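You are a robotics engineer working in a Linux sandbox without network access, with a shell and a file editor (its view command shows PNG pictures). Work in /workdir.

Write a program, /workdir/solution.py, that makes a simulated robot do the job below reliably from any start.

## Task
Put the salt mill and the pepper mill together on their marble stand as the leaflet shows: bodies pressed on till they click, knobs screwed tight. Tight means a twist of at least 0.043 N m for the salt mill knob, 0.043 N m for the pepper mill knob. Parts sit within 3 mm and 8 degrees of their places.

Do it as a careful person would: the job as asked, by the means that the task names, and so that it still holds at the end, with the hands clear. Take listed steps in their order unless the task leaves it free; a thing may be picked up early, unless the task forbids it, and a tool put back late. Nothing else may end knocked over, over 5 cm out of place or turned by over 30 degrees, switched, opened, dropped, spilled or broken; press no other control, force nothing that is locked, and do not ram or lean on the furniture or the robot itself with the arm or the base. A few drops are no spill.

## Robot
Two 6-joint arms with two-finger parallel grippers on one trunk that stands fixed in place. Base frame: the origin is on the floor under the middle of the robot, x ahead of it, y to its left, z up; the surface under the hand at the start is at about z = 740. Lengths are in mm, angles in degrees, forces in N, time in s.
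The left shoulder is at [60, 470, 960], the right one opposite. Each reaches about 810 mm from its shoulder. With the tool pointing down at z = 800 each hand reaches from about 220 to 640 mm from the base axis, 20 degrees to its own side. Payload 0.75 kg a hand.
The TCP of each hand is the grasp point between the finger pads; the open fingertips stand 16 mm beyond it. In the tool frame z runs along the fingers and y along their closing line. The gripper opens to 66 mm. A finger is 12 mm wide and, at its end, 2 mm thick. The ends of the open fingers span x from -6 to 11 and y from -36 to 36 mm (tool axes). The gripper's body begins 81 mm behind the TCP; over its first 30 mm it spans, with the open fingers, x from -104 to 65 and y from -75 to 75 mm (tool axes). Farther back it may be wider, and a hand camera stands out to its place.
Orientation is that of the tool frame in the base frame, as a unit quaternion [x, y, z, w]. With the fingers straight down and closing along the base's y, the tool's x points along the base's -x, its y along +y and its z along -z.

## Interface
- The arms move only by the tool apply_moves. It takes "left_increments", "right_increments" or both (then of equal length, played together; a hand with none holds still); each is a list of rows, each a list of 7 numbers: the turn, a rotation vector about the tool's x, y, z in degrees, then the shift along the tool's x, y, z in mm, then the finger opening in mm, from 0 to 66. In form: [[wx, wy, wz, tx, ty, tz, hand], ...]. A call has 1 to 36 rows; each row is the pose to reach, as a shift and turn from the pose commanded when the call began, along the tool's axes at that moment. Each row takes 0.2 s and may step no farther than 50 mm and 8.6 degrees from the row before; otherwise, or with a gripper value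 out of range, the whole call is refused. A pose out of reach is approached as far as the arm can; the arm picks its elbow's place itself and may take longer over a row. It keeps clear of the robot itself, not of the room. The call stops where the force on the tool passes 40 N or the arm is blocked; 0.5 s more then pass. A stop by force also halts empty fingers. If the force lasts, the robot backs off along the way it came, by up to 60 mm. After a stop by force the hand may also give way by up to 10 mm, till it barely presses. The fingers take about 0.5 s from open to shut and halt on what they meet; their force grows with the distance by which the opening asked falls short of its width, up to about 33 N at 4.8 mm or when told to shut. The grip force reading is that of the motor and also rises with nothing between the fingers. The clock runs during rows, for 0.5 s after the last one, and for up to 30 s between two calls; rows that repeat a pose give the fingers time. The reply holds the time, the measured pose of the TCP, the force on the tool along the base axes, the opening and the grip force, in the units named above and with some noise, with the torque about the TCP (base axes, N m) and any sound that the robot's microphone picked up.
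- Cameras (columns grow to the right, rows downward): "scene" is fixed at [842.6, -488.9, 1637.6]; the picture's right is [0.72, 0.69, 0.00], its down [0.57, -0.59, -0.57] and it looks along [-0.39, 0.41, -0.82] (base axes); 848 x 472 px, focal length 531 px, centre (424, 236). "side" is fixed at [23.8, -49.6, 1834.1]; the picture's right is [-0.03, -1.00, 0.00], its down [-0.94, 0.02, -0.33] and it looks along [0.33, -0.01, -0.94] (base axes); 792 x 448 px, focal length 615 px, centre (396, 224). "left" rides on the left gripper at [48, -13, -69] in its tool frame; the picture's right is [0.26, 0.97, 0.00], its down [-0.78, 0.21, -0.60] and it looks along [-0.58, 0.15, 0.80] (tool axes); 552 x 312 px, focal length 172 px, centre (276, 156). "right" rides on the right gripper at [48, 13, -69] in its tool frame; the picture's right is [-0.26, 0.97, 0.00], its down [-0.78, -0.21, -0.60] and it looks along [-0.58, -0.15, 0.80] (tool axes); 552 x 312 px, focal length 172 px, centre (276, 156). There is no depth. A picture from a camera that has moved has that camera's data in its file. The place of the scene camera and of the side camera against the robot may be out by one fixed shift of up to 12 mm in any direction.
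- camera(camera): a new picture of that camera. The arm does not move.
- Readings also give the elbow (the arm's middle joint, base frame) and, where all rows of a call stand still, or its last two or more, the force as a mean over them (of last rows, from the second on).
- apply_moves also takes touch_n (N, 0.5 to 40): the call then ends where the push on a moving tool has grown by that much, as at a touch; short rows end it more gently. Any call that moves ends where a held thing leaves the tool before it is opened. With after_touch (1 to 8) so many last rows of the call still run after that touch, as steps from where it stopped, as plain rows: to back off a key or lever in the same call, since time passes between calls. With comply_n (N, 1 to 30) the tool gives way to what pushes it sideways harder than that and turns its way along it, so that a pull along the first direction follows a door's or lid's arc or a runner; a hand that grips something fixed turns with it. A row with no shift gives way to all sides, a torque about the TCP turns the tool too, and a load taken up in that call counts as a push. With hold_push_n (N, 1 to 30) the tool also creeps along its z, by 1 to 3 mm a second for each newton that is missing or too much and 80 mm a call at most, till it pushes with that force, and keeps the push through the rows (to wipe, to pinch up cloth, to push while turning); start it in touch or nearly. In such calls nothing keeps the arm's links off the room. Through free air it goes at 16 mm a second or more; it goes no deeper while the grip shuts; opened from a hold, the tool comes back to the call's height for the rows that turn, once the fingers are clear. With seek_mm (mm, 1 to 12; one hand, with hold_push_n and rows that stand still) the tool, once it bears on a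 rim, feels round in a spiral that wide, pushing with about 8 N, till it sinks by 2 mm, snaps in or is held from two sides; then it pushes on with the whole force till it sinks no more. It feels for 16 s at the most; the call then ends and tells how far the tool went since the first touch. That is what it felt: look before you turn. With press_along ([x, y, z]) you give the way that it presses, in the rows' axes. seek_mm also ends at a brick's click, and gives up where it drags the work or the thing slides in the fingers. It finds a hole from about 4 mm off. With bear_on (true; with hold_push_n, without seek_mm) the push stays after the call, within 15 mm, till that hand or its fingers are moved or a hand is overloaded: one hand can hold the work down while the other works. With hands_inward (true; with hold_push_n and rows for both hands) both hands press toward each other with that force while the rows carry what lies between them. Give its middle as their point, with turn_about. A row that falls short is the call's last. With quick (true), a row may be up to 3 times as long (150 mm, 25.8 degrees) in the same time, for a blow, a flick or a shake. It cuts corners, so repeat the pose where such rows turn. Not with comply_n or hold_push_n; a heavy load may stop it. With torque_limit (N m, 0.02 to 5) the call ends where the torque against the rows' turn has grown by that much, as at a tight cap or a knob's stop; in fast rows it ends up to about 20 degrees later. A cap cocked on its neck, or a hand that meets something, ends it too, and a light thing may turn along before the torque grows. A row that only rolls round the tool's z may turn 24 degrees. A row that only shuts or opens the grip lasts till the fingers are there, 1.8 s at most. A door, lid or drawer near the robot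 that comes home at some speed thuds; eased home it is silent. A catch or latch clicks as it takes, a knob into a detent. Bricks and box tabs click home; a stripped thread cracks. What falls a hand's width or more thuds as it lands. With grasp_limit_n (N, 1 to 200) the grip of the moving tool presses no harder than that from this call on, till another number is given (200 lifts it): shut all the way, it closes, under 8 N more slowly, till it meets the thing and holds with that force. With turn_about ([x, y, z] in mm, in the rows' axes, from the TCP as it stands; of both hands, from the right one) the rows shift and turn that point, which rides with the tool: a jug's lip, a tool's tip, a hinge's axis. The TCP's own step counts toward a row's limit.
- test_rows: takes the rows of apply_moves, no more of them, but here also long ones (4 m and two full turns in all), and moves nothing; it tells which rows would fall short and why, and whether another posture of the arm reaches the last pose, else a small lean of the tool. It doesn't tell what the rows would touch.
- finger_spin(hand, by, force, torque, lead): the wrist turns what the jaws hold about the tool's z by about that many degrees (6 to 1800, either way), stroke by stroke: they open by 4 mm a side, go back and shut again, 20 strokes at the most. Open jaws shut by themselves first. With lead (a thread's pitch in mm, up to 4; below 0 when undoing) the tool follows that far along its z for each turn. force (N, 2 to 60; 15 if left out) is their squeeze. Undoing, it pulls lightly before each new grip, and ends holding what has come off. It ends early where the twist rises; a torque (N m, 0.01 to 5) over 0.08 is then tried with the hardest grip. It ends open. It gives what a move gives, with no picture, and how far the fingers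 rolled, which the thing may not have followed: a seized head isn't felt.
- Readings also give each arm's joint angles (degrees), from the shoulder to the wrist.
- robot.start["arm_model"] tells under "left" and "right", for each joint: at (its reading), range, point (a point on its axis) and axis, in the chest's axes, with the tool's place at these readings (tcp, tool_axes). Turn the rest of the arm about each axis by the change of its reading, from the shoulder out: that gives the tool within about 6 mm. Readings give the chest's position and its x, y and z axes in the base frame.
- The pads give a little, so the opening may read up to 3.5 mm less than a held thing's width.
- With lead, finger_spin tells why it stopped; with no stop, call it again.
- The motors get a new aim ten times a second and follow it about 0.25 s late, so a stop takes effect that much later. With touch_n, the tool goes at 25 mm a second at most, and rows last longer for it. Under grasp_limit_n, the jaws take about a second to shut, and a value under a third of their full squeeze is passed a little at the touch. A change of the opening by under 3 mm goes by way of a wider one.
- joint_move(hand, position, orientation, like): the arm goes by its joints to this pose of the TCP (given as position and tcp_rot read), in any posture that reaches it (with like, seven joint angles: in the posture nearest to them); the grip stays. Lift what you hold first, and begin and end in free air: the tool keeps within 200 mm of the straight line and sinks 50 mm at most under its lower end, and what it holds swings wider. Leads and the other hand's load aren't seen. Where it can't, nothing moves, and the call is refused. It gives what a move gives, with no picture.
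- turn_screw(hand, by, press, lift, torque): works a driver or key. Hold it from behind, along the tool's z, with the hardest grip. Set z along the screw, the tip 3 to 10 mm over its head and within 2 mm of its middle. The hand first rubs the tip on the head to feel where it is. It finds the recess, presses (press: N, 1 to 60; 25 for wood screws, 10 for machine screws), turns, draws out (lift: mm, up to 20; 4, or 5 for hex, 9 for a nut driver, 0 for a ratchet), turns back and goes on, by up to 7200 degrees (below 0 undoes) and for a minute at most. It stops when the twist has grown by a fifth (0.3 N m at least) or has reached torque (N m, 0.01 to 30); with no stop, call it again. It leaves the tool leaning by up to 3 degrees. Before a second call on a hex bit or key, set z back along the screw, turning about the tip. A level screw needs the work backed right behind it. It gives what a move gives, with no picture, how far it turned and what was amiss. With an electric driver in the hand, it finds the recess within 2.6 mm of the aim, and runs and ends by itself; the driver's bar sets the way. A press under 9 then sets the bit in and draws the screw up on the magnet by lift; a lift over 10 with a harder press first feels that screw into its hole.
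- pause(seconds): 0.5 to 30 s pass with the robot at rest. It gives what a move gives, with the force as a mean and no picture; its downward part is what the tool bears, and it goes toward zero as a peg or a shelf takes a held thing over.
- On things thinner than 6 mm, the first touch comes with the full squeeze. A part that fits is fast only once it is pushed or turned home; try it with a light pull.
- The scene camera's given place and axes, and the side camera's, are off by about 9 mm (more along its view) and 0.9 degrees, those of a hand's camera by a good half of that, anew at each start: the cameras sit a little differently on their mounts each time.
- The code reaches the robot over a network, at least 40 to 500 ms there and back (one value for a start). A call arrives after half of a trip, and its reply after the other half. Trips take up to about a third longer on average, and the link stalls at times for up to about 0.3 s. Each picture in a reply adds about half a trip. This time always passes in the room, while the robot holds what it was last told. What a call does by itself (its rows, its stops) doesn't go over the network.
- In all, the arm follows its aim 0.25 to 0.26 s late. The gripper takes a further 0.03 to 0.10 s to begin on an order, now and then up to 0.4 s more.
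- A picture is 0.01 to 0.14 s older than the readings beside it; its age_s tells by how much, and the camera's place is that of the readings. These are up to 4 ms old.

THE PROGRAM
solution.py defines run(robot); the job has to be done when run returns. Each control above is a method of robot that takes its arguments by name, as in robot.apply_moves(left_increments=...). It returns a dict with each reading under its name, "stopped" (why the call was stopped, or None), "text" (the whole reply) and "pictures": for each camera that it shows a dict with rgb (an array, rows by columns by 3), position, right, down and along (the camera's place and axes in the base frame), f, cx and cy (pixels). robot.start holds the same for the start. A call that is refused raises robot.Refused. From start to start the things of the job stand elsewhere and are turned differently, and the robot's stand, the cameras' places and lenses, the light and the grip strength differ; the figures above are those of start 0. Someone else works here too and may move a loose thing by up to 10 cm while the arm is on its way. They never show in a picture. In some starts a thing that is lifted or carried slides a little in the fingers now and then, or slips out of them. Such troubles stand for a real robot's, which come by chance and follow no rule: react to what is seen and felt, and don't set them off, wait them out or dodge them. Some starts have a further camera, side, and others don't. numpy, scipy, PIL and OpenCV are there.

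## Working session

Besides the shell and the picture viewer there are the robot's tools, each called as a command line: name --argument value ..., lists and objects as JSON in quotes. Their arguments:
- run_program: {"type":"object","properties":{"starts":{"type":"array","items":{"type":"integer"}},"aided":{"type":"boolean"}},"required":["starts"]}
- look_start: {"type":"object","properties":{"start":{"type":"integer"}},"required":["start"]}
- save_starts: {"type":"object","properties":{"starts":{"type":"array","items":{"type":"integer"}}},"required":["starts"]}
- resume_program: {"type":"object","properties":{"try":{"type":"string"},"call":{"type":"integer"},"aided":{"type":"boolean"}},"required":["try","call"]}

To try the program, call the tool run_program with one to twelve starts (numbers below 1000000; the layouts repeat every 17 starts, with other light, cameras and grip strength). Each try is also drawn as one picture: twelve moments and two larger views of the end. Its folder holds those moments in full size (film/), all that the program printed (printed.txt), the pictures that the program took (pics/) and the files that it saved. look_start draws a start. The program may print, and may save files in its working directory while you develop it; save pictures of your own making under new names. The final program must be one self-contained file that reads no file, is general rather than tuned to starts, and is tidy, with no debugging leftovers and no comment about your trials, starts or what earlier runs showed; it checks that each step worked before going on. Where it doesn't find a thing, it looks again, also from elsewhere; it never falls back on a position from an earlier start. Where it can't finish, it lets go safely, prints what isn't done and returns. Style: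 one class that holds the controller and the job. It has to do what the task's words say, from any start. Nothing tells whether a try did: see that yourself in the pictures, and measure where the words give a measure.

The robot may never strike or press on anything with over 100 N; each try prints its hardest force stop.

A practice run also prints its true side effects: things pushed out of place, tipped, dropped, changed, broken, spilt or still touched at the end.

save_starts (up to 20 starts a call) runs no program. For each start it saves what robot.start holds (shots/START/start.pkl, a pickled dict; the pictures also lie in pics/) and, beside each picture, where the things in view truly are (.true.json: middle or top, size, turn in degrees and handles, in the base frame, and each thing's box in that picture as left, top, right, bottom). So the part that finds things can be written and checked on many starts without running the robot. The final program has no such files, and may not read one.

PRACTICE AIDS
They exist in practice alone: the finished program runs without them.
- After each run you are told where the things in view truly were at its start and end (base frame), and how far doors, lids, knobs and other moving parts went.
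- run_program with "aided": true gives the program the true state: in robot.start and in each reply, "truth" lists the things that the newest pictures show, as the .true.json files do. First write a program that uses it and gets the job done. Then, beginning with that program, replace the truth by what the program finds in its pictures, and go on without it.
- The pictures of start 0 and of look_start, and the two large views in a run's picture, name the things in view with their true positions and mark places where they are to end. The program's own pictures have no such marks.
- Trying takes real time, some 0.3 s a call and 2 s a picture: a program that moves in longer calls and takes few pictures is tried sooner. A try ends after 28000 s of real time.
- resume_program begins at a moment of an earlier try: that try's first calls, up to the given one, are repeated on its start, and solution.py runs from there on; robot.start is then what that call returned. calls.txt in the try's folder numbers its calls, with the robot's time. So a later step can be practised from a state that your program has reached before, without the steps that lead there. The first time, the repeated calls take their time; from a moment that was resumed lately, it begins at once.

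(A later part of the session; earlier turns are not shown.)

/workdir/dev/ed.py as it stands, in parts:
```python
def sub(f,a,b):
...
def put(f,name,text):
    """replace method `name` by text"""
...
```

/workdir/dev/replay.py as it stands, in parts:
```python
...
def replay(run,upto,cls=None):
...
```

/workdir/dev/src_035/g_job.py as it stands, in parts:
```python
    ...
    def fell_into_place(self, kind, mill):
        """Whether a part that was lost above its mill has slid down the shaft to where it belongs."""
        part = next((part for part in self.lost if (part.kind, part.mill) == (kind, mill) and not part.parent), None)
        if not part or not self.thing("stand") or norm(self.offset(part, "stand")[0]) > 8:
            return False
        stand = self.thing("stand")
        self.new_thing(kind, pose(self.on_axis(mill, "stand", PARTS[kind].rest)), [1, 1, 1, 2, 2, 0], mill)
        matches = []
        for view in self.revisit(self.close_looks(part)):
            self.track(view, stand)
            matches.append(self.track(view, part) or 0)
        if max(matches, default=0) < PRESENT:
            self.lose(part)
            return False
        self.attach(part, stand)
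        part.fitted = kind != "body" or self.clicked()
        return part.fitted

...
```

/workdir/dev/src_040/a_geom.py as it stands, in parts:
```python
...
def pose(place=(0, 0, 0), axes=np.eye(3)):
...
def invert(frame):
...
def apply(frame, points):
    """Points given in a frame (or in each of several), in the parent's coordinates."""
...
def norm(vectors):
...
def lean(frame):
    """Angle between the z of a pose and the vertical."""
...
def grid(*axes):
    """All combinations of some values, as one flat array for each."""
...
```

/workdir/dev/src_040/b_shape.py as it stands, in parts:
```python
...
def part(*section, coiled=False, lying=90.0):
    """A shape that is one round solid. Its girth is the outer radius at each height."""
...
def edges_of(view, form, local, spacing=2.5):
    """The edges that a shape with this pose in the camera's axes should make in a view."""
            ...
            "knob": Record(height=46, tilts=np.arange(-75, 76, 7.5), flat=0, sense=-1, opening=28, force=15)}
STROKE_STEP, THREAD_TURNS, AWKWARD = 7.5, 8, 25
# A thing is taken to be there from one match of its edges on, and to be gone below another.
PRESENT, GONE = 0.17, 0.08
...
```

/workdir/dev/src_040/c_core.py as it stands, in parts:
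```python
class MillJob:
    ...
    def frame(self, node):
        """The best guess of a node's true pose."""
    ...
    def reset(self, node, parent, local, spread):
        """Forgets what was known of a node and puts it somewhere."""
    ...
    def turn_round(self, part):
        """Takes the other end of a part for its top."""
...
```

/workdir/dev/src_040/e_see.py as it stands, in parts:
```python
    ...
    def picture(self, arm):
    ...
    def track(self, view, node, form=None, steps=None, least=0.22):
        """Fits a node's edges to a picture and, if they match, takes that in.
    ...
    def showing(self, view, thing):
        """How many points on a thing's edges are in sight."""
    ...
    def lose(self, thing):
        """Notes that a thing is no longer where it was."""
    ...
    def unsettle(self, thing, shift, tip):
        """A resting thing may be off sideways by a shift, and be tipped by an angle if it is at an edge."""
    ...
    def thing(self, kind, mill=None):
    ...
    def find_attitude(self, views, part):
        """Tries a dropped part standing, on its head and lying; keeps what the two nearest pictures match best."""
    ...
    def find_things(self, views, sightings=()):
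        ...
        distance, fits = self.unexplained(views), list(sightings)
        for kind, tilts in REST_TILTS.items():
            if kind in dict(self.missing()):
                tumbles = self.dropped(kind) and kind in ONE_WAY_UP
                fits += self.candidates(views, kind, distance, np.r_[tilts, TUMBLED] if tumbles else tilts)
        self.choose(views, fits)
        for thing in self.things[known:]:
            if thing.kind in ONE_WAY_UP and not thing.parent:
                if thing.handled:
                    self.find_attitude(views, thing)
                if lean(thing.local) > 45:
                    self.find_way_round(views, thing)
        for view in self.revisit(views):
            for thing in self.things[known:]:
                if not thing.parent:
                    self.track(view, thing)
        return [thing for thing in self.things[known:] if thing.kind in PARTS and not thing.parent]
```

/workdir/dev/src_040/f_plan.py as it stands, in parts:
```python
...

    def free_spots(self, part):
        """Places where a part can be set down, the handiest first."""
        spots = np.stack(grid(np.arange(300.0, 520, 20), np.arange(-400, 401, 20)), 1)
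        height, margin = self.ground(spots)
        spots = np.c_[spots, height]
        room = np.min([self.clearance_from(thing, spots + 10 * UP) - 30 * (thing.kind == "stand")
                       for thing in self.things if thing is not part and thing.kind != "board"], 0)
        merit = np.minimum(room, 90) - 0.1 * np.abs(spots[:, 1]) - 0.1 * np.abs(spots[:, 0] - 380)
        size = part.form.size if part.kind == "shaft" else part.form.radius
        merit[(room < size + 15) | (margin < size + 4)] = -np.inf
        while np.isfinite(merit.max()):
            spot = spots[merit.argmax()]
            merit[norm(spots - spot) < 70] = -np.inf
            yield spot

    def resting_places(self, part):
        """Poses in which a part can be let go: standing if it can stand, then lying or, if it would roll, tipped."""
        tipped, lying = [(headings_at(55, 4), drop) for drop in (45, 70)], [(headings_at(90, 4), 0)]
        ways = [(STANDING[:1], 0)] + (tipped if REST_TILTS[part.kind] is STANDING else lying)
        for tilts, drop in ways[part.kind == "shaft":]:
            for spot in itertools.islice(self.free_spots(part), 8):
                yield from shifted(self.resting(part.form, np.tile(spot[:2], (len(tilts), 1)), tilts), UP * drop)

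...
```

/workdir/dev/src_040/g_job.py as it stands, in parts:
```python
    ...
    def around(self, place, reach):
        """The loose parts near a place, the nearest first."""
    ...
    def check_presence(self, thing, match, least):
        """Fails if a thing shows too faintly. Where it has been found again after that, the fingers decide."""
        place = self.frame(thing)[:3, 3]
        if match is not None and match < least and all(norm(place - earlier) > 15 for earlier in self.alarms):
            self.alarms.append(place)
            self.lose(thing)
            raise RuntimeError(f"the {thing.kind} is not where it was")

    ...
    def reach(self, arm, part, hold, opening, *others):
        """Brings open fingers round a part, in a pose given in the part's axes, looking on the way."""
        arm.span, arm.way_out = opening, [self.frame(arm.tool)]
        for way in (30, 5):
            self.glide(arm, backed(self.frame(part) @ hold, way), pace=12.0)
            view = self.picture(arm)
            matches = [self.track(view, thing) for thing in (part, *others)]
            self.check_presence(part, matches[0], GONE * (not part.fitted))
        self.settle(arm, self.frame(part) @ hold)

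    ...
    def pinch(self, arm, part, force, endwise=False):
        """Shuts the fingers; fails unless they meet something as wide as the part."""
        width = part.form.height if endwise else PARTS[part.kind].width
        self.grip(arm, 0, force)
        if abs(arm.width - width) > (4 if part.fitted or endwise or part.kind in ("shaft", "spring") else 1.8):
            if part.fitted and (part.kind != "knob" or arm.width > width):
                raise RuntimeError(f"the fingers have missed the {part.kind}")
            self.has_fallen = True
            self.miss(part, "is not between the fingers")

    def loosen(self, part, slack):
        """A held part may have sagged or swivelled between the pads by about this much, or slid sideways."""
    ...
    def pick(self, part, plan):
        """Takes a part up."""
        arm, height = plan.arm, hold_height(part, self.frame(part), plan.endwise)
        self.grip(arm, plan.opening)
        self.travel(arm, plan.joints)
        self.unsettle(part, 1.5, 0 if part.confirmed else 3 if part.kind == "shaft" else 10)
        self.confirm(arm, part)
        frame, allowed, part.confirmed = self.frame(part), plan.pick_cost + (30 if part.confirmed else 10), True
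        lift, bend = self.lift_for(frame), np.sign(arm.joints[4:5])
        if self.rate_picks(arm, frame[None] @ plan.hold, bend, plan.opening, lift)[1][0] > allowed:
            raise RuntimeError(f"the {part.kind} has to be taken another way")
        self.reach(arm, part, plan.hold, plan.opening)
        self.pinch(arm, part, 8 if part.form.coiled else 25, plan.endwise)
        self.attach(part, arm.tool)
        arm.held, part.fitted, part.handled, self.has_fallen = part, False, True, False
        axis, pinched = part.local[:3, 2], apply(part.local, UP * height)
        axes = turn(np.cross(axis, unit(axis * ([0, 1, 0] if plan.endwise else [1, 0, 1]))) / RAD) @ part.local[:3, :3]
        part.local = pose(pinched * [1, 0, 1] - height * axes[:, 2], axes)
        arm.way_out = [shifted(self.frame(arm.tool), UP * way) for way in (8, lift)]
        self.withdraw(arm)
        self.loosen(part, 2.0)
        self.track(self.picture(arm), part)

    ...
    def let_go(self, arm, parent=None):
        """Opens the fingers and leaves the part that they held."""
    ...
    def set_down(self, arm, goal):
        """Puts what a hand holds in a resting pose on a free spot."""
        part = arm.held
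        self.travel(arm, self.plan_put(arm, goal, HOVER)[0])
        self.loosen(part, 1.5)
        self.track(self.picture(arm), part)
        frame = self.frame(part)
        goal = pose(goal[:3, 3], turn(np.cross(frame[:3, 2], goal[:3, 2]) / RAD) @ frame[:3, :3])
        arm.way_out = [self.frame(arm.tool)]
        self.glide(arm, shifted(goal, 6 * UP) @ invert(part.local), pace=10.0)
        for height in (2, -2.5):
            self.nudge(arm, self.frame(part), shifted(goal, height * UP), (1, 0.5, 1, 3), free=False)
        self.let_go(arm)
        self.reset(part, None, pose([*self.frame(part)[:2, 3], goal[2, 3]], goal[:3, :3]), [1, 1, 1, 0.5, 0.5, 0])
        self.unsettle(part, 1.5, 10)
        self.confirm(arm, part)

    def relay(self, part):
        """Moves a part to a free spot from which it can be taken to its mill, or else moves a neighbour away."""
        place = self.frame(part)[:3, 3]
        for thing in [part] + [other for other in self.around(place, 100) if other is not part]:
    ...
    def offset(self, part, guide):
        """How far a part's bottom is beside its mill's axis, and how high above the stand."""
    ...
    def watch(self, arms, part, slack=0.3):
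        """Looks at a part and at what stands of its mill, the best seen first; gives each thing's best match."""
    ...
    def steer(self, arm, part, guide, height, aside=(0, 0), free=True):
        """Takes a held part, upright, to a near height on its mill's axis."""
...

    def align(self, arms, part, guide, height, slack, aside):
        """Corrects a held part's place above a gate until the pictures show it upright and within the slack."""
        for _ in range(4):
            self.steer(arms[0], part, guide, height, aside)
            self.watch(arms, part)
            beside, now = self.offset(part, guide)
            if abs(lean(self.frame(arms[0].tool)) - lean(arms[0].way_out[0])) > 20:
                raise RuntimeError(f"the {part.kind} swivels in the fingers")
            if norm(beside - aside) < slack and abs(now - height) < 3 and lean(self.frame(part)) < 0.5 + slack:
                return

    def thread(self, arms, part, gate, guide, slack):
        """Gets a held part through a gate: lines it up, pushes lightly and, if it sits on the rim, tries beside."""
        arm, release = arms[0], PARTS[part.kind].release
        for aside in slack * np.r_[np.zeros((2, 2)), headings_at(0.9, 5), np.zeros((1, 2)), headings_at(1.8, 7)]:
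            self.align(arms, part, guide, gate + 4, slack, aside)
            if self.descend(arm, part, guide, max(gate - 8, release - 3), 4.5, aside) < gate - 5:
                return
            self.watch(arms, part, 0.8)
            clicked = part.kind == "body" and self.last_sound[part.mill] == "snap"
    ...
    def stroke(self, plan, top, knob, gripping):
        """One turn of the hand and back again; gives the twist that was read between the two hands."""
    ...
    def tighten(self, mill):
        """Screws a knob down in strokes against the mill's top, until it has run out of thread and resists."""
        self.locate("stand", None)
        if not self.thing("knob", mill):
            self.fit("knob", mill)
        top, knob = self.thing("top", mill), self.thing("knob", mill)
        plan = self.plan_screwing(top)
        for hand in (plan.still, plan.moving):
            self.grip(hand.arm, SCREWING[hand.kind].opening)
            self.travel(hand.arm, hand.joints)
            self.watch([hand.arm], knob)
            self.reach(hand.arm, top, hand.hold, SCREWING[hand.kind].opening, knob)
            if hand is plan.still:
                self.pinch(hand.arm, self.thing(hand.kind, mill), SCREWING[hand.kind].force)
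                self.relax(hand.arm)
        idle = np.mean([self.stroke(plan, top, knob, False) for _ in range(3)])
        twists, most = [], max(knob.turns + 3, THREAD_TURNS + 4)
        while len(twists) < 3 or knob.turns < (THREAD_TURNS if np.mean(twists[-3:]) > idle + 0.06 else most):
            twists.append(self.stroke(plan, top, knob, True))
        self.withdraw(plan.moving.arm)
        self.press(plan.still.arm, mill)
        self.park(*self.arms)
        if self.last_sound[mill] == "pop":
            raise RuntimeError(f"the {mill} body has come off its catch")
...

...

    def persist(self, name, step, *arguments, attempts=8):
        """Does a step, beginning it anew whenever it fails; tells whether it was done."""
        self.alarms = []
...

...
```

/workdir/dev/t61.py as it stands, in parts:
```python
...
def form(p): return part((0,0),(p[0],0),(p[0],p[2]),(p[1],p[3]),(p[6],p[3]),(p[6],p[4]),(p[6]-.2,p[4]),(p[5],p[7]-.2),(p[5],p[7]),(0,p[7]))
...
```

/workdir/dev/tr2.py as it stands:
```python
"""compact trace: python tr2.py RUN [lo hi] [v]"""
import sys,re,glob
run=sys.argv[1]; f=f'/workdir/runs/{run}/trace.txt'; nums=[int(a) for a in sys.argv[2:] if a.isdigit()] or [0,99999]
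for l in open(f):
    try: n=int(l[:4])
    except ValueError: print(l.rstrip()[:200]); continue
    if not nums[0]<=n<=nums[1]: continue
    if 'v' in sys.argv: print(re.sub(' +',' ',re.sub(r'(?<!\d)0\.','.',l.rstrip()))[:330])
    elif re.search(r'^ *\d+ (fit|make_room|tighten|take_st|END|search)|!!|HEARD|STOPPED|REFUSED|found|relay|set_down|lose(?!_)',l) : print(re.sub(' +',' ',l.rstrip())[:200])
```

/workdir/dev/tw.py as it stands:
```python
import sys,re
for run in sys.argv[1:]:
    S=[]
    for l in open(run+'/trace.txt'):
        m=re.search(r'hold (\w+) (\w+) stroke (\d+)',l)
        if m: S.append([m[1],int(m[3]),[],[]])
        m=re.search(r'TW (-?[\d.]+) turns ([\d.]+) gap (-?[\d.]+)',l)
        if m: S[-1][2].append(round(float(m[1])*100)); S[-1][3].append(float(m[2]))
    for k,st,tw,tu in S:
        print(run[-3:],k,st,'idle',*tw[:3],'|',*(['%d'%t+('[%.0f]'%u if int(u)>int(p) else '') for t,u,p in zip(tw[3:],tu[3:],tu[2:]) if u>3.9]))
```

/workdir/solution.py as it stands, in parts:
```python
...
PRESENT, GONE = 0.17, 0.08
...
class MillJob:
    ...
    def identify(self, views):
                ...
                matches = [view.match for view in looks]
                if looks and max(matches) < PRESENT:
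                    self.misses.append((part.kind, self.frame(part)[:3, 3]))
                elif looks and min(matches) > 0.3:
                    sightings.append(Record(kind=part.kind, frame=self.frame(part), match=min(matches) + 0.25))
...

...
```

```bash
cd /workdir/dev; ls snap | grep 040; cat /tmp/s134.txt | tail -5; cat > e70.py <<'EOF'
from ed import *
sub('g_job','''        place = self.frame(thing)[:3, 3]
        if match is not None and match < least''','''        place = apply(self.frame(thing), thing.form.middle)
        if match is not None and match < least''')
put('g_job','confirm','''
    def confirm(self, arm, part, least):
        """Looks at a part and at those of its neighbours that are in full view; fails if one of them has gone."""
        view, place = self.picture(arm), self.frame(part)[:3, 3]
        self.check_presence(part, self.track(view, part), least)
        for other in self.around(place, 160):
            if other is not part:
                edges = edges_of(view, other.form, invert(view.camera) @ self.frame(other))
                in_view = self.showing(view, other) > 0.7 * len(edges.own) and not other.form.coiled
                self.check_presence(other, self.track(view, other), GONE * in_view)
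''')
sub('g_job','''            self.check_presence(part, matches[0], GONE * (not part.fitted))
''','''            fills_view = way < 30 and part.kind == "body" and lean(self.frame(part)) > 45
            self.check_presence(part, matches[0], 0 if part.fitted or fills_view else GONE)
''')
sub('g_job','''        self.confirm(arm, part)
        frame, allowed''','''        self.confirm(arm, part, 0.1 if part.form.coiled else 0.14)
        frame, allowed''')
sub('g_job','''        self.let_go(arm)
        self.reset(part, None, pose([*self.frame(part)[:2, 3], goal[2, 3]], goal[:3, :3]), [1, 1, 1, 0.5, 0.5, 0])
        self.unsettle(part, 1.5, 10)
        self.confirm(arm, part)
''','''        self.let_go(arm)
        self.reset(part, None, pose([*self.frame(part)[:2, 3], goal[2, 3]], goal[:3, :3]), [1, 1, 1, 0.5, 0.5, 0])
        self.unsettle(part, 1.5, 10)
        if 30 < lean(goal) < 70:
            self.lose(part)
        else:
            self.confirm(arm, part, GONE)
''')
sub('g_job','''                raise RuntimeError(f"the fingers have missed the {part.kind}")
''','''                raise RuntimeError(f"the fingers have missed the {part.kind}")
            if part.kind == "body" and lean(self.frame(part)) > 45 and width < arm.width < width + 4.6:
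                self.turn_round(part)
                raise RuntimeError("the body lies the other way round")
''')
sub('g_job','attempts=8','attempts=12')
sub('g_job','''        twists, most = [], max(knob.turns + 3, THREAD_TURNS + 4)
        while len(twists) < 3 or knob.turns < (THREAD_TURNS if np.mean(twists[-3:]) > idle + 0.06 else most):
            twists.append(self.stroke(plan, top, knob, True))
''','''        twists, needed, most = [], np.inf, max(knob.turns + 3, THREAD_TURNS + 5.5)
        while len(twists) < 3 or knob.turns < needed:
            twists.append(self.stroke(plan, top, knob, True) - idle)
            resists, stalls = np.mean(twists[-3:]) > 0.06, min(twists[-2:]) > 0.2
            needed = THREAD_TURNS if stalls else THREAD_TURNS + 1.5 if resists else most
''')
sub('b_shape','STROKE_STEP, THREAD_TURNS, AWKWARD = 7.5, 8, 25','STROKE_STEP, THREAD_TURNS, AWKWARD = 7.5, 6.5, 25')
put('g_job','align','''
    def align(self, arms, part, guide, height, slack, aside):
        """Corrects a held part's place above a gate until the pictures show it upright and within the slack.

        A part that is held up on the way there is lined up above what holds it.
        """
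        before = np.inf
        for _ in range(4):
            self.steer(arms[0], part, guide, height, aside)
            self.watch(arms, part)
            beside, now = self.offset(part, guide)
            if abs(lean(self.frame(arms[0].tool)) - lean(arms[0].way_out[0])) > 20:
                raise RuntimeError(f"the {part.kind} swivels in the fingers")
            if norm(beside - aside) < slack and abs(now - height) < 3 and lean(self.frame(part)) < 0.5 + slack:
                return
            if part.kind == "body" and abs(now - before) < 1 and now > height + 2.5:
                height = now + 4
            before = now
''')
sub('e_see','''                if thing.handled:
                    self.find_attitude(views, thing)''','''                if thing.handled or thing.kind == "knob" and lean(thing.local) > 45:
                    self.find_attitude(views, thing)''')
EOF
python e70.py; grep -n THREAD_TURNS src/*; cd /workdir/runs; python ../dev/tw.py 040_start12{1,2,4,5,7,8} 040_start13{0,1,3} 2>&1 | cut -c1-260 | head -60
```

```text
src/b_shape.py:451:STROKE_STEP, THREAD_TURNS, AWKWARD = 7.5, 6.5, 25
src/g_job.py:552:        twists, needed, most = [], np.inf, max(knob.turns + 3, THREAD_TURNS + 5.5)
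src/g_job.py:556:            needed = THREAD_TURNS if stalls else THREAD_TURNS + 1.5 if resists else most
121 top 120 idle 3 7 10 | 7[4] 5 0 5[5] 4 8 6[6] 13 19 15[7] 19 22 17[8] 25
121 top 97 idle 5 5 18 | 4[4] 0 4 6 0[5] 8 13 2[6] 13 6 17 19[7] 18 10 16 11[8] 23
122 top 120 idle 10 5 -6 | 11[4] 9 12 4[5] 13 2 11[6] 16 25 25[7] 20 19 16[8] 18
122 top 120 idle -2 0 10 | 2[4] 4 3 4[5] 5 9 6[6] 11 12 15[7] 17 5 18[8] 13
124 top 75 idle 13 23 23 | 19[4] 17 19 21 19 18[5] 15 17 18 20 23[6] 38 36 33 42 36[7] 30 39 37 26 33[8]
124 top 90 idle 12 8 12 | 11[4] -1 14 3 9[5] 8 17 9 10[6] 25 21 23 17[7] 16 20 28 27[8]
125 top 105 idle 14 9 0 | 11[4] 8 8 12[5] 20 3 6 23[6] 22 30 29[7] 37 26 26 26[8]
125 top 105 idle 52 20 27 | 19[4] 8 9 16[5] 20 14 19 35[6] 37 27 38[7] 32 33 35 31[8] 26 38 35[9] 25 32 28 34[10] 38 39 30[11] 34 33 36[12] 41
127 knob 75 idle 14 2 7 | 14[4] 13 9 7 9 13[5] 12 9 7 15 28[6] 35 49 39
127 knob 75 idle 4 7 9 | 24 40[7] 51 39
127 knob 75 idle 9 12 10 | 41 32 53[8]
127 top 90 idle 15 17 23 | 16[4] 14 12 20 14[5] 20 19 17 26[6] 31 27 30 45[7] 29 32 37 39[8]
128 top 105 idle -6 1 6 | 7[4] 10 10 9[5] 6 4 13 8[6] 19 16 1[7] 24 26 12 27[8]
128 top 67 idle 2 8 1 | 11[4] 10 7 14 10 10[5] 11 4 20 5 7[6] 15 22 14 17 21 17[7] 25 16 13 21 11[8]
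130 top 120 idle 11 1 8 | 10[4] 16 14 8[5] 7 11 10[6] 21 29 13[7] 30 27 19[8] 19
130 top 112 idle 14 17 13 | 6[4] 12 15 10[5] 17 15 9 38[6] 25 37 36[7] 28 27 32[8]
131 top 105 idle 11 15 8 | 8[4] 5 25 2[5] 6 12 4 19[6] 19 8 8[7] 23 37 18 15[8]
131 top 120 idle 10 6 5 | 2[4] 15 11 -1[5] 3 2 1[6] 18 21 19[7] 16 17 23[8] 31
133 knob 67 idle 0 7 6 | 3[4] 10 9 -1 6 6[5] 7 11 3 8 3[6] 18 31 34 31
133 knob 75 idle 11 18 8 | 25[7] 17 51 45 9
133 knob 67 idle 3 10 5 | 34[8] 18 40
133 top 97 idle 8 16 24 | 15[4] 24 14 9 22[5] 9 16 14[6] 29 37 36 24[7] 23 28 30 33[8]
```

```bash
cd /workdir/dev; cat snapall.py replay.py state.py; ls -la snap | tail -20
```

```text
"""python snapall.py RUN : replays with the run's own code; snapshots after each pinch of a pick, at each fit/search; events of watches"""
from replay import *
import os,sys,re
run=sys.argv[1]; os.makedirs('/tmp/rp/'+run,exist_ok=True); os.chdir('/tmp/rp/'+run)
src=open(f'/workdir/runs/{run}/solution.py').read().replace("gate('take_stock'); gate('search')","")
G={'__name__':'old'}; exec(compile(src,'old','exec'),G); G['CAP']=1e9; J=G['MillJob']; EV=[]
r=Replay(run,int(sys.argv[2]) if len(sys.argv)>2 else 99999)
def snap(job,tag):
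    for t in job.things+job.lost:
        for _,so in t.form.solids: so.outlines.clear()
    pickle.dump({k:v for k,v in vars(job).items() if k!='robot'},open(f'/workdir/dev/snap/{run}_{r.n}{tag}.pk','wb'))
    pickle.dump(EV,open(f'/workdir/dev/snap/{run}.ev','wb'))
def wrap(name,before):
    f=getattr(J,name)
    def g(s,*a,**k):
        before(s,*a); return f(s,*a,**k)
    setattr(J,name,g)
def b_loosen(s,part,slack):
    if slack==2.0: EV.append((r.n,'picked',part.kind,part.mill)); snap(s,'p')
wrap('loosen',b_loosen)
wrap('watch',lambda s,arms,part,slack=.3:EV.append((r.n,'watch',[a.side for a in arms],slack)))
for n in 'thread','lower','let_go','inspect','twist_home','press': wrap(n,lambda s,*a,n=n:EV.append((r.n,n)))
for n in 'fit','search','tighten','inspect','relay': wrap(n,lambda s,*a,n=n:snap(s,n[0]))
G['TAP'][0]=tap=G['Tap'](r); job=J(tap)
try: job.run()
except (Halt,IndexError): pass
snap(job,'e'); print(run,'reached',r.n)
"""replays a logged run with the present sources: j=replay(run, upto)"""
from crop import *
class Halt(BaseException): pass
class Replay:
    class Refused(Exception): pass
    def __init__(s,run,upto):
        s.run=run; s.L=pickle.load(open(f'/workdir/runs/{run}/log.pkl','rb')); s.n=0; s.upto=upto
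        s.start=dict(s.L[0][2]); s.start['pictures']={c:dict(p,rgb=None) for c,p in s.start['pictures'].items()}
    def __getattr__(s,name):
        def f(**kw):
            if s.n>=s.upto: raise Halt()
            nm,kw0,r=s.L[s.n+1]
            if name=='joint_move' and (nm!=name or norm(np.array(kw['position'])-kw0['position'])>25): raise s.Refused('no way')
            if nm!=name: print('DIVERGED',s.n+1,name,nm); raise Halt()
            s.n+=1; r=dict(r)
            if name=='camera': c=kw['camera']; r['pictures']={c:dict(r['pictures'][c],rgb=picture_of(s.run,s.n,c))}
            return r
        return f
def replay(run,upto,cls=None):
    r=Replay(run,upto); j=(cls or MillJob)(r)
    try: j.run()
    except Halt: pass
    return j
def truths(run,upto=0):
    """first true place of every thing"""
    L=pickle.load(open(f'/workdir/runs/{run}/log.pkl','rb')); out=[]
    for l in L[:max(upto,170)]:
        for t in l[2].get('truth') or []:
            if not any(t['name']==u['name'] and (t['name'] not in('mill spring','mill bush') or norm(np.array(t['centre'])-u['centre'])<9) for u in out): out.append(t)
    return out
def compare(j,TT):
    for t in j.things:
        if t.kind in PARTS:
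            m=apply(j.frame(t),t.form.middle); c=[x for x in TT if t.kind in x['name'].replace('spring','sp ring' if t.kind=='x' else 'spring') and (t.kind!='ring' or 'burr' in x['name']) and (t.kind in('spring','bush') or t.mill in x['name'])]
            if not c: print(t.mill[0],t.kind,m.round(),'?','m%.2f'%t.merit); continue
            x=min(c,key=lambda x:norm(m-x['centre'])); print(t.mill[0],t.kind,m.round(),(m-x['centre']).round(1),'lean %.0f/%d'%(lean(j.frame(t)),x['tilt']),'m%.2f'%t.merit)
def load_views(run,upto,cls=None):
    """job with all pictures up to a call, without running the job"""
    r=Replay(run,upto); j=(cls or MillJob)(r); V=[]
    for n,(name,kw,rep) in enumerate(r.L[:upto+1]):
        if name!='camera': j.read(rep)
        else:
            r.n=n-1; V.append(j.picture(j.arms[kw['camera']=='right'])); V[-1].n=n
    return j,V
def own_code(run):
    """namespace of the code that made a run"""
    s=open(f'/workdir/runs/{run}/solution.py').read().split('# ======== development hooks')[0]; G={}; exec(compile(s,'old','exec'),G); return G
"""python state.py RUN n... : replays a run with its own code and saves the job's state at these calls; load(run,n) gives it with the present code"""
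from replay import *
import os,copy,re
def save(run,ns):
    os.makedirs('/tmp/rp/'+run,exist_ok=True); os.chdir('/tmp/rp/'+run)
    G={'__name__':'old'}; exec(compile(open(f'/workdir/runs/{run}/solution.py').read(),'old','exec'),G)
    m=re.search(r'TEST (\w+) (\w+) (\d+)',open(f'/workdir/runs/{run}/trace.txt').read())
    G['my_test']=lambda:(m[1],m[2],int(m[3])) if m else None; G['CAP']=1e9
    class R(Replay):
        def __getattr__(s,name):
            f=Replay.__getattr__(s,name)
            def g(**kw):
                if s.n in ns and not os.path.exists(f'/workdir/dev/snap/{run}_{s.n}.pk'):
                    for t in job.things+job.lost:
                        for _,so in t.form.solids: so.outlines.clear()
                    pickle.dump({k:v for k,v in vars(job).items() if k!='robot'},open(f'/workdir/dev/snap/{run}_{s.n}.pk','wb'))
                return f(**kw)
            return g
    r=R(run,max(ns)); G['TAP'][0]=tap=G['Tap'](r); job=G['MillJob'](tap)
    try: job.run()
    except Halt: pass
    print(run,'reached',r.n)
def load(run,n,upto=99999):
    j=MillJob.__new__(MillJob); vars(j).update(pickle.load(open(f'/workdir/dev/snap/{run}_{n}.pk','rb'))); j.robot=Replay(run,upto); j.robot.n=n
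    for t in j.things+j.lost: t.form=SHAPES[t.kind]
    return j
if __name__=='__main__': save(sys.argv[1],list(map(int,sys.argv[2:])))
-rw-r--r--  1 agent agent 667486 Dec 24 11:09 039_start116_625i.pk
-rw-r--r--  1 agent agent 667486 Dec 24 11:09 039_start116_634f.pk
-rw-r--r--  1 agent agent 666854 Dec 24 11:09 039_start116_646p.pk
-rw-r--r--  1 agent agent 667502 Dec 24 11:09 039_start116_697i.pk
-rw-r--r--  1 agent agent 667502 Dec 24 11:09 039_start116_706f.pk
-rw-r--r--  1 agent agent 667558 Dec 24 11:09 039_start116_716f.pk
-rw-r--r--  1 agent agent 667558 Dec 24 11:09 039_start116_716s.pk
-rw-r--r--  1 agent agent 667157 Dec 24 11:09 039_start116_774p.pk
-rw-r--r--  1 agent agent 667574 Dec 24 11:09 039_start116_816i.pk
-rw-r--r--  1 agent agent 667520 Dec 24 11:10 039_start116_825f.pk
-rw-r--r--  1 agent agent 666303 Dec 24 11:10 039_start116_838p.pk
-rw-r--r--  1 agent agent 667523 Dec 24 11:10 039_start116_879i.pk
-rw-r--r--  1 agent agent 667523 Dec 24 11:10 039_start116_889f.pk
-rw-r--r--  1 agent agent 666307 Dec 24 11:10 039_start116_903p.pk
-rw-r--r--  1 agent agent 667527 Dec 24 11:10 039_start116_935i.pk
-rw-r--r--  1 agent agent 667527 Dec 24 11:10 039_start116_944f.pk
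-rw-r--r--  1 agent agent 667529 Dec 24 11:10 039_start116_961f.pk
-rw-r--r--  1 agent agent 667529 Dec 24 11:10 039_start116_961s.pk
-rw-r--r--  1 agent agent 667528 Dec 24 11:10 039_start116_998f.pk
-rw-r--r--  1 agent agent 667528 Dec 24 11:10 039_start116_998s.pk
```

```bash
cd /workdir/dev; python tr2.py 040_start134 1280 1600 v | cut -c1-330 | head -120
```

```text
1287 . r:Ptop.55 r:Ptop.39 r:Ptop.31 w50.4
1290 . r:Ptop.42
1290 set_down right [t2059 r2872 c538]
1290 REFUSED joint_move it found no way there; nothing moved
1302 . r:Ptop.32 r:Ptop.02
1302 lose Ptop [t2078 r2891 c538]
1302 !! the top is not where it was
1305 fit top pepper [t2084 r2896 c539]
1305 fell_into_place top pepper [t2084 r2896 c539]
1305 search [t2084 r2896 c539]
1347 identify
1347 found Ptop.37/50 missing []
1347 close_looks Ptop 40
1347 . view
1350 . l:Sbod.24 l:Sfoo.29 l:Pbod.40 l:stan.33 l:Pkno.54 l:Pfoo.37 l:Ptop.32 => Ptop [478.6 70.5 765.4] l51
1350 . view
1355 . r:Pbod.33 r:Pkno.63 r:Stop.04 r:Sbod.29 r:stan.23 r:Sfoo.18 r:Ptop.28 => Ptop [478.1 71.3 767. ] l51
1358 lose Ptop
1358 found Ptop.37/131 missing []
1358 . noplan
1358 relay Ptop [t2163 r2980 c557]
1358 . noplan
1358 . noplan
1358 . noplan
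1358 . noplan
1358 . noplan
1358 . noplan
1358 . noplan
1358 . noplan
1358 . plan l t90 o66 c5.2
1358 . plan l t-45 o66 c2.3
1358 pick Ptop
1370 . l:Ptop.38 l:Pkno.60 l:Ptop.35 l:Ptop.35 w50.4
1373 . l:Ptop.27
1373 set_down left
1383 . l:Ptop.29 l:Ptop.05
1383 lose Ptop
1383 !! the top is not where it was
1385 fit top pepper [t2215 r3032 c563]
1385 fell_into_place top pepper [t2215 r3032 c563]
1385 search [t2215 r3032 c563]
1427 identify
1427 found Ptop.43/7 missing []
1427 close_looks Ptop 40
1427 . view
1430 . l:Sbod.29 l:Sfoo.19 l:Pbod.50 l:stan.45 l:Pkno.63 l:Pfoo.27 l:Ptop.42 => Ptop [478.4 58.5 757. ] l7
1430 . view
1435 . r:Pbod.33 r:Pkno.67 r:Sbod.38 r:stan.34 r:Sfoo.17 r:Ptop.32 => Ptop [479. 57.8 755.5] l7
1438 lose Ptop
1438 found Ptop.45/177 missing []
1438 . noplan
1438 relay Ptop [t2293 r3111 c578]
1438 . noplan
1438 . noplan
1438 . noplan
1438 . noplan
1438 . noplan
1438 . noplan
1438 . noplan
1438 . noplan
1438 . plan l t142 o66 c18.9
1438 . plan l t-45 o66 c2.3
1438 pick Ptop
1441 . l:Ptop.58 l:Pkno.55
1441 !! the top has to be taken another way
1443 fit top pepper [t2314 r3130 c584]
1443 fell_into_place top pepper [t2314 r3130 c584]
1443 . noplan
1443 relay Ptop [t2314 r3130 c584]
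1443 . noplan
1443 . noplan
1443 . noplan
1443 . noplan
1443 . noplan
1443 . noplan
1443 . noplan
1443 . noplan
1443 . noplan
1443 . noplan
1443 . noplan
1443 . noplan
1443 . plan l t150 o66 c20.7
1443 . plan l t-35 o66 c1.0
1443 pick Ptop
1455 . l:Ptop.47 l:Pkno.60 l:Ptop.30 l:Ptop.20 w50.4
1458 . l:Ptop.24
1458 set_down left
1469 . l:Ptop.08 l:Ptop.05
1469 lose Ptop
1469 !! the top is not where it was
1472 fit top pepper [t2366 r3192 c596]
1472 fell_into_place top pepper [t2366 r3192 c596]
1472 search [t2366 r3192 c596]
1513 identify
1513 found Ptop.39/6 missing []
1513 close_looks Ptop 40
1513 . view
1516 . l:Sbod.15 l:Sfoo.13 l:Ptop.37 => Ptop [359. 265.2 772.9] l6
1516 . view
1522 . r:stan.32 r:Ptop.40 => Ptop [359.8 265.5 773.9] l7
1523 STOPPED stopped (right hand): the force on the tool passed its limit at 40 N (the readings are from after the stop); the commanded pose is now the measured one
1528 lose Ptop
1528 found Ptop.41/6 missing []
1528 . plan l t-35 o66 c1.0
1528 pick Ptop [t2453 r3285 c616]
1537 . l:Ptop.57 l:Ptop.31 l:Ptop.21 w50.4
1540 . l:Ptop.14
1540 insert left Ptop [t2477 r3305 c617]
1543 . view
1546 . l:stan.40 l:Ptop.19 l:Ptop.09 RECAP.00
1547 . r:Pbus.33 r:Pbod.54 r:Psha.33 r:Ptop.22 r:Ptop.20 RECAP.00
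1547 . => [ 4.77 -.03] h170.5 l1.6
1549 . >175.0:168.9(2.9,F-1) l:stan.35 l:Ptop.20 l:Ptop.46 RECAP.46
1550 . r:Pbus.30 r:Pbod.62 r:Psha.40 r:Ptop.19 r:Ptop.18 RECAP.00
1550 . => [-2.97 2.82] h169.2 l3.3
1551 . >166.0:162.5(2.8,F-1)
1551 thread Ptop 157 shaft 1.10
1554 . >161.0:159.2(3.4,F-2) l:stan.34 l:Ptop.48 r:Pbod.67 r:Pbus.32 r:Psha.43 r:Ptop.20 r:Ptop.21 RECAP.00
1554 . => [-4.12 3.94] h158.4 l.9
1557 . >161.0:169.5(1.2,F-2) l:stan.32 l:Ptop.47 r:Pbus.35 r:Pbod.58 r:Psha.35 r:Ptop.20 r:Ptop.20 RECAP.00
```

```bash
cd /workdir/dev; cat > e71.py <<'EOF'
from ed import *
sub('b_shape','7.5, 6.5, 25','7.5, 6.4, 25')
sub('g_job','THREAD_TURNS + 5.5','THREAD_TURNS + 5.6')
sub('g_job','THREAD_TURNS + 1.5','THREAD_TURNS + 1.6')
sub('f_plan','''    def free_spots(self, part):
        """Places where a part can be set down, the handiest first."""
        spots = np.stack(grid(np.arange(300.0, 520, 20), np.arange(-400, 401, 20)), 1)''','''    def free_spots(self, part, nearest):
        """Places where a part can be set down, no nearer to the table's edge than some x, the handiest first."""
        spots = np.stack(grid(np.arange(nearest, 520.0, 20), np.arange(-400, 401, 20)), 1)''')
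sub('f_plan','self.free_spots(part), 8)','self.free_spots(part, 400 if drop else 300), 8)')
EOF
python e71.py; python build.py clean; python lint.py; grep -h "slipped\|!!" /workdir/runs/039_*/trace.txt /workdir/runs/038_*/trace.txt | sed 's/^ *[0-9]* *//' | sort | uniq -c | sort -rn | head -30; sed -n 1,40p src/a_geom.py; grep -h END /workdir/runs/040*/trace.txt
```

```text
2373 lines
undefined attrs set() unused {'run', '__init__'}
unused globals set()
long []
     26 !! the top cannot be put down as it is held
     20 !! the bush cannot be put down as it is held
     12 !! the bush is not where it was
     11 !! the top is not where it was
     11 !! the knob is not to be found
      9 !! the bush does not go on
      9 !! the body cannot be put down as it is held
      8 !! the top cannot be brought to its place
      8 !! the foot is not to be found
      8 !! the foot has to be taken another way
      5 !! the spring has to be taken another way
      4 !! the top has to be taken another way
      4 !! the knob is not in its place
      3 !! the top slipped out of the fingers
      3 !! the top does not go on
      3 !! the salt body has come off its catch
      3 !! the ring is not where it was
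      3 !! the pepper body has come off its catch
      3 !! the foot is not where it was
      3 !! the body is not where it was
      2 !! the spring cannot be put down as it is held
      2 !! the ring cannot be put down as it is held
      2 !! the knob is not between the fingers
      2 !! the knob has to be taken another way
      2 !! the knob cannot be brought to its place
      2 !! the foot does not sit right
      2 !! the bush does not sit right
      2 !! the bush cannot be brought to its place
      2 !! stopped in row 1 (left hand): the force on the tool passed its limit at 40 N (the readings are from after the stop); the commanded pose is now the measured one
      1 !! the stand is not where it was
"""Assembles a salt mill and a pepper mill on their marble stand.

Lengths are in mm, angles in degrees, poses are 4 x 4 matrices in the base frame.

The hand cameras find the parts by their outlines. One Kalman filter holds the errors of the arms,
of the cameras and of every thing, so that each picture calibrates the robot and places the parts.
"""
import contextlib
import functools
import itertools
import math
import re
from types import SimpleNamespace as Record

import cv2
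import numpy as np
from scipy.optimize import LinearConstraint, milp
from scipy.spatial import cKDTree
from scipy.spatial.transform import Rotation

RAD = np.pi / 180
UP = np.array([0.0, 0.0, 1.0])


# ---------------------------------------------------------------- poses

def turn(vector):
    """Rotation matrix of a rotation vector."""
    return Rotation.from_rotvec(np.asarray(vector, float) * RAD).as_matrix()


def turn_of(matrix):
    """Rotation vector of a rotation matrix."""
    return Rotation.from_matrix(matrix).as_rotvec() / RAD


def about(axis, angle):
    """Rotation matrices about the coordinate axis 0, 1 or 2."""
    angle = np.asarray(angle, float) * RAD
    i, j = (axis + 1) % 3, (axis + 2) % 3
2167 END t2968 r6365 c463 m405
1944 END t2627 r5915 c494 m424
1962 END t2684 r5822 c613 m423
2279 END t3230 r6781 c397 m345
1963 END t3466 r6984 c461 m439
2207 END t2846 r6417 c480 m341
1979 END t2707 r6277 c371 m362
1882 END t2628 r5500 c441 m420
2341 END t3647 r6827 c686 m400
2011 END t2624 r6183 c396 m382
2769 END t4243 r6811 c894 m448
1905 END t2570 r4945 c544 m307
```

```bash
cd /workdir/runs/040_start121; ls; head -c 1800 calls.txt; echo; cat printed.txt | head; ls pics | head -5; cat pics/$(ls pics | grep json | head -1) | head -c 600; df -h /workdir | tail -1
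```

```text
calls.txt
film
film.png
log.pkl
pics
printed.txt
solution.py
trace.txt
tracks.pkl
1 2.1 s joint_move
2 3.3 s pause
3 4.7 s joint_move
4 5.8 s pause
5 36.9 s joint_move
6 38.1 s pause
7 38.1 s camera
8 39.1 s joint_move
9 40.1 s joint_move
10 41.3 s pause
11 41.4 s camera
12 42.4 s joint_move
13 43.5 s joint_move
14 44.7 s pause
15 44.8 s camera
16 45.8 s joint_move
17 46.8 s joint_move
18 47.9 s pause
19 48.0 s camera
20 49.1 s joint_move
21 50.2 s joint_move
22 51.3 s pause
23 51.4 s camera
24 52.4 s joint_move
25 53.4 s joint_move
26 54.6 s pause
27 54.6 s camera
28 55.7 s joint_move
29 56.8 s joint_move
30 57.9 s pause
31 58.0 s camera
32 59.0 s joint_move
33 60.4 s joint_move
34 61.5 s pause
35 61.6 s camera
36 62.6 s joint_move
37 63.8 s joint_move
38 65.0 s pause
39 65.0 s camera
40 66.0 s joint_move
41 67.2 s joint_move
42 68.1 s joint_move
43 69.2 s pause
44 69.3 s camera
45 70.3 s joint_move
46 71.9 s joint_move
47 72.8 s joint_move
48 74.0 s pause
49 74.0 s camera
50 75.1 s joint_move
51 76.5 s joint_move
52 77.7 s pause
53 78.8 s joint_move
54 80.0 s pause
55 80.0 s camera
56 81.0 s joint_move
57 82.0 s joint_move
58 83.2 s pause
59 83.2 s camera
60 84.3 s joint_move
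61 85.5 s joint_move
62 86.6 s pause
63 86.7 s camera
64 87.7 s joint_move
65 88.7 s joint_move
66 89.8 s pause
67 89.9 s camera
68 91.0 s joint_move
69 92.1 s joint_move
70 93.3 s pause
71 93.3 s camera
72 94.3 s joint_move
73 95.4 s joint_move
74 96.5 s pause
75 96.6 s camera
76 97.7 s joint_move
77 98.7 s joint_move
78 99.8 s pause
79 99.9 s camera
80 100.9 s joint_move
81 102.3 s joint_move
82 103.5 s pause
83 103.5 s camera
84 104.5 s joint_move
85 105.7 s joint_move
86 106.9 s pause
87 107.0 s camera
88 108.0 s joint_move
89 109.1 s joint_move
90 110.0 s joint_move
91 111.2 s pause
92 111.2 s camera
93 112.3 s joint_move
94 113.8 s joint_move
95 114.8 s joint_move
96 115
pepper ring: the ring cannot be put down as it is held.
pepper spring: the spring has to be taken another way.
pepper spring: the spring has to be taken another way.
pepper spring: the spring cannot be brought to its place.
pepper knob: test drop.
Both mills are together, their knobs tight.
000_left.json
000_left.png
000_right.json
000_right.png
000_scene.json
{"position": [300.3, 43.1, 1072.7], "right": [-0.2508, 0.9679, 0.0164], "down": [0.7844, 0.1932, 0.5895], "along": [0.5673, 0.1607, -0.8076], "f": 172.5, "cx": 276.0, "cy": 156.0, "age_s": 0.11}/dev/vda        252G  9.0G   73G  12% /
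```

```bash
cd /workdir/dev; export OMP_NUM_THREADS=1 OPENBLAS_NUM_THREADS=1; grep -n "self.confirm(" src/*; grep -n "found\|^ *[0-9]* fit " /workdir/runs/040_start125/trace.txt | head -8 | cut -c1-250; (timeout 280 python t58.py 040_start125 230 2>&1 | cut -c1-300 | tail -12) & (timeout 280 python - <<'EOF'
from replay import *
j=replay('040_start130',420); print('reached',j.robot.n)
EOF
); wait
```

```text
src/g_job.py:185:        self.confirm(arm, part, 0.1 if part.form.coiled else 0.14)
src/g_job.py:236:            self.confirm(arm, part, GONE)
3: 100   found Ssha0.18 Psha0.30 Sfoo0.29 Pfoo0.33/28 Ptop0.53 Stop0.10 Sbus0.26 Pbus0.32 Pbod0.45 Sbod0.20 Pkno0.31 Skno0.28 Prin0.42 Srin0.33 Pspr0.24 Sspr0.05 missing []
72: 204   found Sfoo0.43 Sbus0.36 Pkno0.46 Pfoo0.31/27 Stop0.18 Sbod0.25 Skno0.18/90 Pspr0.25 Sspr0.13 missing [('bush', 'pepper')]
84: 204   found Pfoo0.31/27 Stop0.19 Sbod0.26 Skno0.18/90 Pspr0.25 Sspr0.13 missing [('bush', 'pepper')]
86: 204 fit foot salt [t391 r1244 c200]
90: 246    found Pbus0.36 missing []
110: 295 fit foot pepper [t548 r1384 c211]
143: 347 fit shaft salt [t618 r1465 c218]
161: 389 fit shaft pepper [t685 r1536 c227]
salt ring: the ring is not where it was.
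reached 420
100 found sshaft0.18 pshaft0.30 sfoot0.29 pfoot0.33[-0.5 -0.   0.9] ptop0.53 stop0.10 sbush0.26 pbush0.32 pbody0.45 sbody0.20 pknob0.31 sknob0.28 pring0.42 sring0.33 pspring0.24 sspring0.05 []
   way salt knob [ 0.2 -1.   0. ] ratio 0.76 258:0.23/0.15 362:0.00/0.00 448:0.07/0.06 454:0.13/0.15 458:0.01/0.03
204 found sfoot0.43 sbush0.36 pknob0.46 pfoot0.31[-0.5  0.   0.9] stop0.18 sbody0.25 sknob0.18[ 0.2 -1.   0. ] pspring0.25 sspring0.13 [('bush', 'pepper')]
   way salt knob [-1.  -0.2  0. ] ratio 0.93 258:0.21/0.22 361:0.00/0.00 447:0.10/0.07 455:0.35/0.22 458:0.03/0.05
204 found pfoot0.31[-0.5 -0.   0.9] stop0.19 sbody0.26 sknob0.19[-1.  -0.2  0. ] pspring0.25 sspring0.13 [('bush', 'pepper')]
```

```bash
cd /workdir/dev; python tr2.py 040_start125 95 300 v | cut -c1-260 | grep -v "^ *[0-9]* *\. view" | head -70; grep -n "Skno" /workdir/runs/040_start125/trace.txt | sed -n 1,40p | cut -c1-200 | tail -24; grep -n "def viewing_distance" -A4 src/*
```

```text
 100 identify [t160 r621 c7]
 100 found Ssha.18 Psha.30 Sfoo.29 Pfoo.33/28 Ptop.53 Stop.10 Sbus.26 Pbus.32 Pbod.45 Sbod.20 Pkno.31 Skno.28 Prin.42 Srin.33 Pspr.24 Sspr.05 missing []
 100 close_looks Sfoot 40
 104 . l:stan.40 l:Ssha.24 l:Sfoo.43 => Sfoot [528.3 78. 748.9] l1
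 111 . r:stan.45 r:Sfoo.59 => Sfoot [528.3 78. 748.9] l0
 114 close_looks Pfoot 40
 117 . r:Pfoo.37 => Pfoot [ 280.6 -282.5 760.3] l28
 122 . l:Psha.20 l:Pfoo.22 => Pfoot [ 280.6 -282.6 760.2] l28
 125 close_looks Stop 40
 128 . l:Ssha.47 l:Stop.25 => Stop [568.5 323.5 757. ] l0
 128 . NOVIEW
 133 . l:Ssha.32 l:Stop.26 => Stop [568.6 323.5 756.9] l0
 136 close_looks Sbush 40
 139 . l:Ssha.40 l:Sbus.35 => Sbush [359.9 350.1 759.7] l0
 139 . NOVIEW
 143 . l:Srin.25 l:Sbus.44 => Sbush [359.9 350.2 759.6] l0
 145 close_looks Pbush 40
 148 . r:Psha.45 r:Pbus.01 => Pbush [ 302.8 -213.4 759.9] l0
 148 . NOVIEW
 151 . r:Pbus.00 => Pbush [ 302.8 -213.4 759.9] l0
 153 close_looks Sbody 40
 156 . l:Ssha.34 l:Sbod.27 => Sbody [252. 229.1 790.3] l0
 156 . NOVIEW
 160 . l:Sbod.32 => Sbody [252. 229.1 790.3] l0
 162 close_looks Pknob 40
 165 . r:Pkno.46 => Pknob [ 277.7 -114.7 749.7] l0
 165 . NOVIEW
 168 . r:stan.53 r:Pkno.53 => Pknob [ 277.7 -114.8 749.6] l0
 170 close_looks Sknob 40
 173 . l:Ssha.34 l:Srin.51 l:Skno.15 => Sknob [445.9 275.6 761. ] l0
 173 . NOVIEW
 177 . l:Ssha.28 l:Srin.19 l:Skno.35 => Sknob [445.9 275.6 761. ] l0
 180 close_looks Pspring 40
 184 . r:Psha.38 r:Pbod.22 r:Pspr.29 => Pspring [ 511. -143.1 763.1] l0
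 184 . NOVIEW
 189 . r:stan.47 r:Pspr.37 => Pspring [ 511.4 -143. 763. ] l0
 192 close_looks Sspring 40
 196 . l:Sspr.19 => Sspring [531.8 209.1 751. ] l0
 196 . NOVIEW
 200 . l:Ssha.25 l:stan.34 l:Sspr.33 => Sspring [531.8 207.3 751. ] l0
 204 lose Sfoot
 204 lose Pfoot
 204 lose Stop
 204 lose Sbush
 204 lose Pbush
 204 lose Sbody
 204 lose Pknob
 204 lose Sknob
 204 lose Pspring
 204 lose Sspring
 204 found Sfoo.43 Sbus.36 Pkno.46 Pfoo.31/27 Stop.18 Sbod.25 Skno.18/90 Pspr.25 Sspr.13 missing [('bush', 'pepper')]
 204 close_looks Sknob 40
 204 . NOVIEW
 204 . NOVIEW
 204 . NOVIEW
 204 . NOVIEW
 204 lose Pfoot
 204 lose Stop
 204 lose Sbody
 204 lose Sknob
 204 lose Pspring
 204 lose Sspring
 204 found Pfoo.31/27 Stop.19 Sbod.26 Skno.18/90 Pspr.25 Sspr.13 missing [('bush', 'pepper')]
 204 TEST ('knob', 60) /workdir/runs/040_start125 {'OPENBLAS_NUM_THREADS': '1', 'OMP_NUM_THREADS': '1'}
 204 fit foot salt [t391 r1244 c200]
 204 fell_into_place foot salt [t391 r1244 c200]
 204 search [t391 r1244 c200]
 246 identify
 246 found Pbus.36 missing []
 246 . plan l t-25 o66 c.6
512:1050    found Skno0.18 missing []
514:1050  pick Sknob [t1673 r2748 c343]
515:1061    . l:Skno0.28 l:Skno0.19 l:Skno0.21 w15.9
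516:1064   . l:Skno0.20
517:1064  insert left Sknob [t1697 r2766 c344]
519:1071    . l:Stop0.21 l:Sbod0.22 l:Ssha0.15 l:stan0.16 l:Skno0.30 r:stan0.46 r:Stop0.18 r:Sbod0.21 r:Sfoo0.22 r:Ssha0.22 r:Skno0.56 => [-0.6  -1.29] h185.0 l2.9  
520:1074    . >175.0:174.8(1.8,F-2) l:Stop0.27 l:Sbod0.16 l:stan0.13 l:Ssha0.08 l:Skno0.28 r:stan0.36 r:Sbod0.18 r:Stop0.20 r:Sfoo0.20 r:Ssha0.20 r:Skno0.18 => [2.17 1.13] h175.0 l0.5  
522:1075   thread Sknob 157 shaft 0.90 
523:1078     . >161.0:162.1(0.3,F4) l:Stop0.24 l:Sbod0.18 l:stan0.14 l:Ssha0.32 l:Skno0.22 r:stan0.41 r:Sbod0.17 r:Stop0.25 r:Sfoo0.08 r:Ssha0.08 r:Skno0.25 => [-0.47  0.18] h162.3 l0.6  
525:1084   inspect Sknob 
526:1086     . l:Sbod0.11 l:Stop0.16 l:stan0.12 l:Skno0.32 r:stan0.40 r:Sbod0.21 r:Stop0.25 r:Sfoo0.11 r:Skno0.27 => [0.23 1.17] h151.6 l1.1  
527:1088     . l:Sbod0.15 l:Stop0.16 l:stan0.14 l:Skno0.33 r:stan0.40 r:Sbod0.26 r:Stop0.32 r:Sfoo0.10 r:Skno0.31 => [0.26 0.92] h151.6 l1.2  
530:1096   . r:Sbod0.21 r:Stop0.37 r:Skno0.35 => [0.2  0.16] h152.0 l1.1  
531:1105   . r:Stop0.60 r:Skno0.26 r:Stop0.62 r:Skno0.28 w50.5
532:1110   . l:Stop0.13 l:Sbod0.30 l:stan0.04 l:Skno0.34 => [0.17 0.45] h151.9 l1.3  
533:1126    . l:Stop0.05 l:Skno0.33 l:Stop0.04 l:Skno0.40 l:Stop0.21 l:Sbod0.21 l:stan0.01 l:Skno0.36 r:Sbod0.42 r:Stop0.47 => [0.29 0.62] h151.8 l1.4  
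535:1134    . l:Stop0.13 l:Sbod0.27 l:stan0.03 l:Skno0.42 r:Sbod0.29 r:Stop0.25 => [0.29 0.65] h151.7 l1.4  
537:1142    . l:Stop0.09 l:Sbod0.20 l:stan0.02 l:Skno0.42 r:Sbod0.63 r:Stop0.48 => [0.33 0.65] h151.8 l1.4  
540:1150    . l:Stop0.10 l:Sbod0.19 l:stan0.02 l:Skno0.43 r:Sbod0.63 r:Stop0.68 => [0.37 0.66] h151.7 l1.4  
543:1160    . l:Stop0.11 l:Sbod0.20 l:stan0.04 l:Skno0.37 r:Sbod0.49 r:Stop0.62 => [0.4  0.68] h151.5 l1.4  
546:1166    . l:Stop0.08 l:Sbod0.21 l:stan0.03 l:Skno0.41 r:Sbod0.39 r:Stop0.63 => [0.43 0.7 ] h151.4 l1.4  
549:1174    . l:Stop0.07 l:Sbod0.21 l:stan0.03 l:Skno0.41 r:Sbod0.58 r:Stop0.67 => [0.45 0.72] h151.3 l1.4  
552:1184    . l:Stop0.20 l:Sbod0.20 l:stan0.02 l:Skno0.36 r:Sbod0.40 r:Stop0.70 => [0.47 0.73] h151.2 l1.4  
555:1190    . l:Stop0.14 l:Sbod0.19 l:stan0.03 l:Skno0.37 r:Sbod0.41 r:Stop0.68 => [0.48 0.74] h150.9 l1.4  
src/b_shape.py:487:def viewing_distance(part):
src/b_shape.py-488-    return 75 if part.form.size < 20 else 110
src/b_shape.py-489-
src/b_shape.py-490-
src/b_shape.py-491-def grasps(height, heading, tilt, endwise=False):
```

```bash
cd /workdir/dev; export OMP_NUM_THREADS=1 OPENBLAS_NUM_THREADS=1; cat > e72.py <<'EOF'
from ed import *
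sub('e_see','''if thing.handled or thing.kind == "knob" and lean(thing.local) > 45:''','''if thing.handled:''')
sub('g_job','''                if looks and max(matches) < PRESENT:
                    self.misses.append((part.kind, self.frame(part)[:3, 3]))
                elif looks and min(matches) > 0.3:''','''                if max(matches, default=0) < PRESENT:
                    self.misses.append((part.kind, self.frame(part)[:3, 3]))
                elif min(matches) > 0.3:''')
EOF
python e72.py; python build.py clean; python lint.py; python build.py; cp -r src src_041; grep -c "test drop" ../solution.py; rm -f /tmp/gate*
```

```text
2373 lines
undefined attrs set() unused {'run', '__init__'}
unused globals set()
long []
2498 lines
0
```

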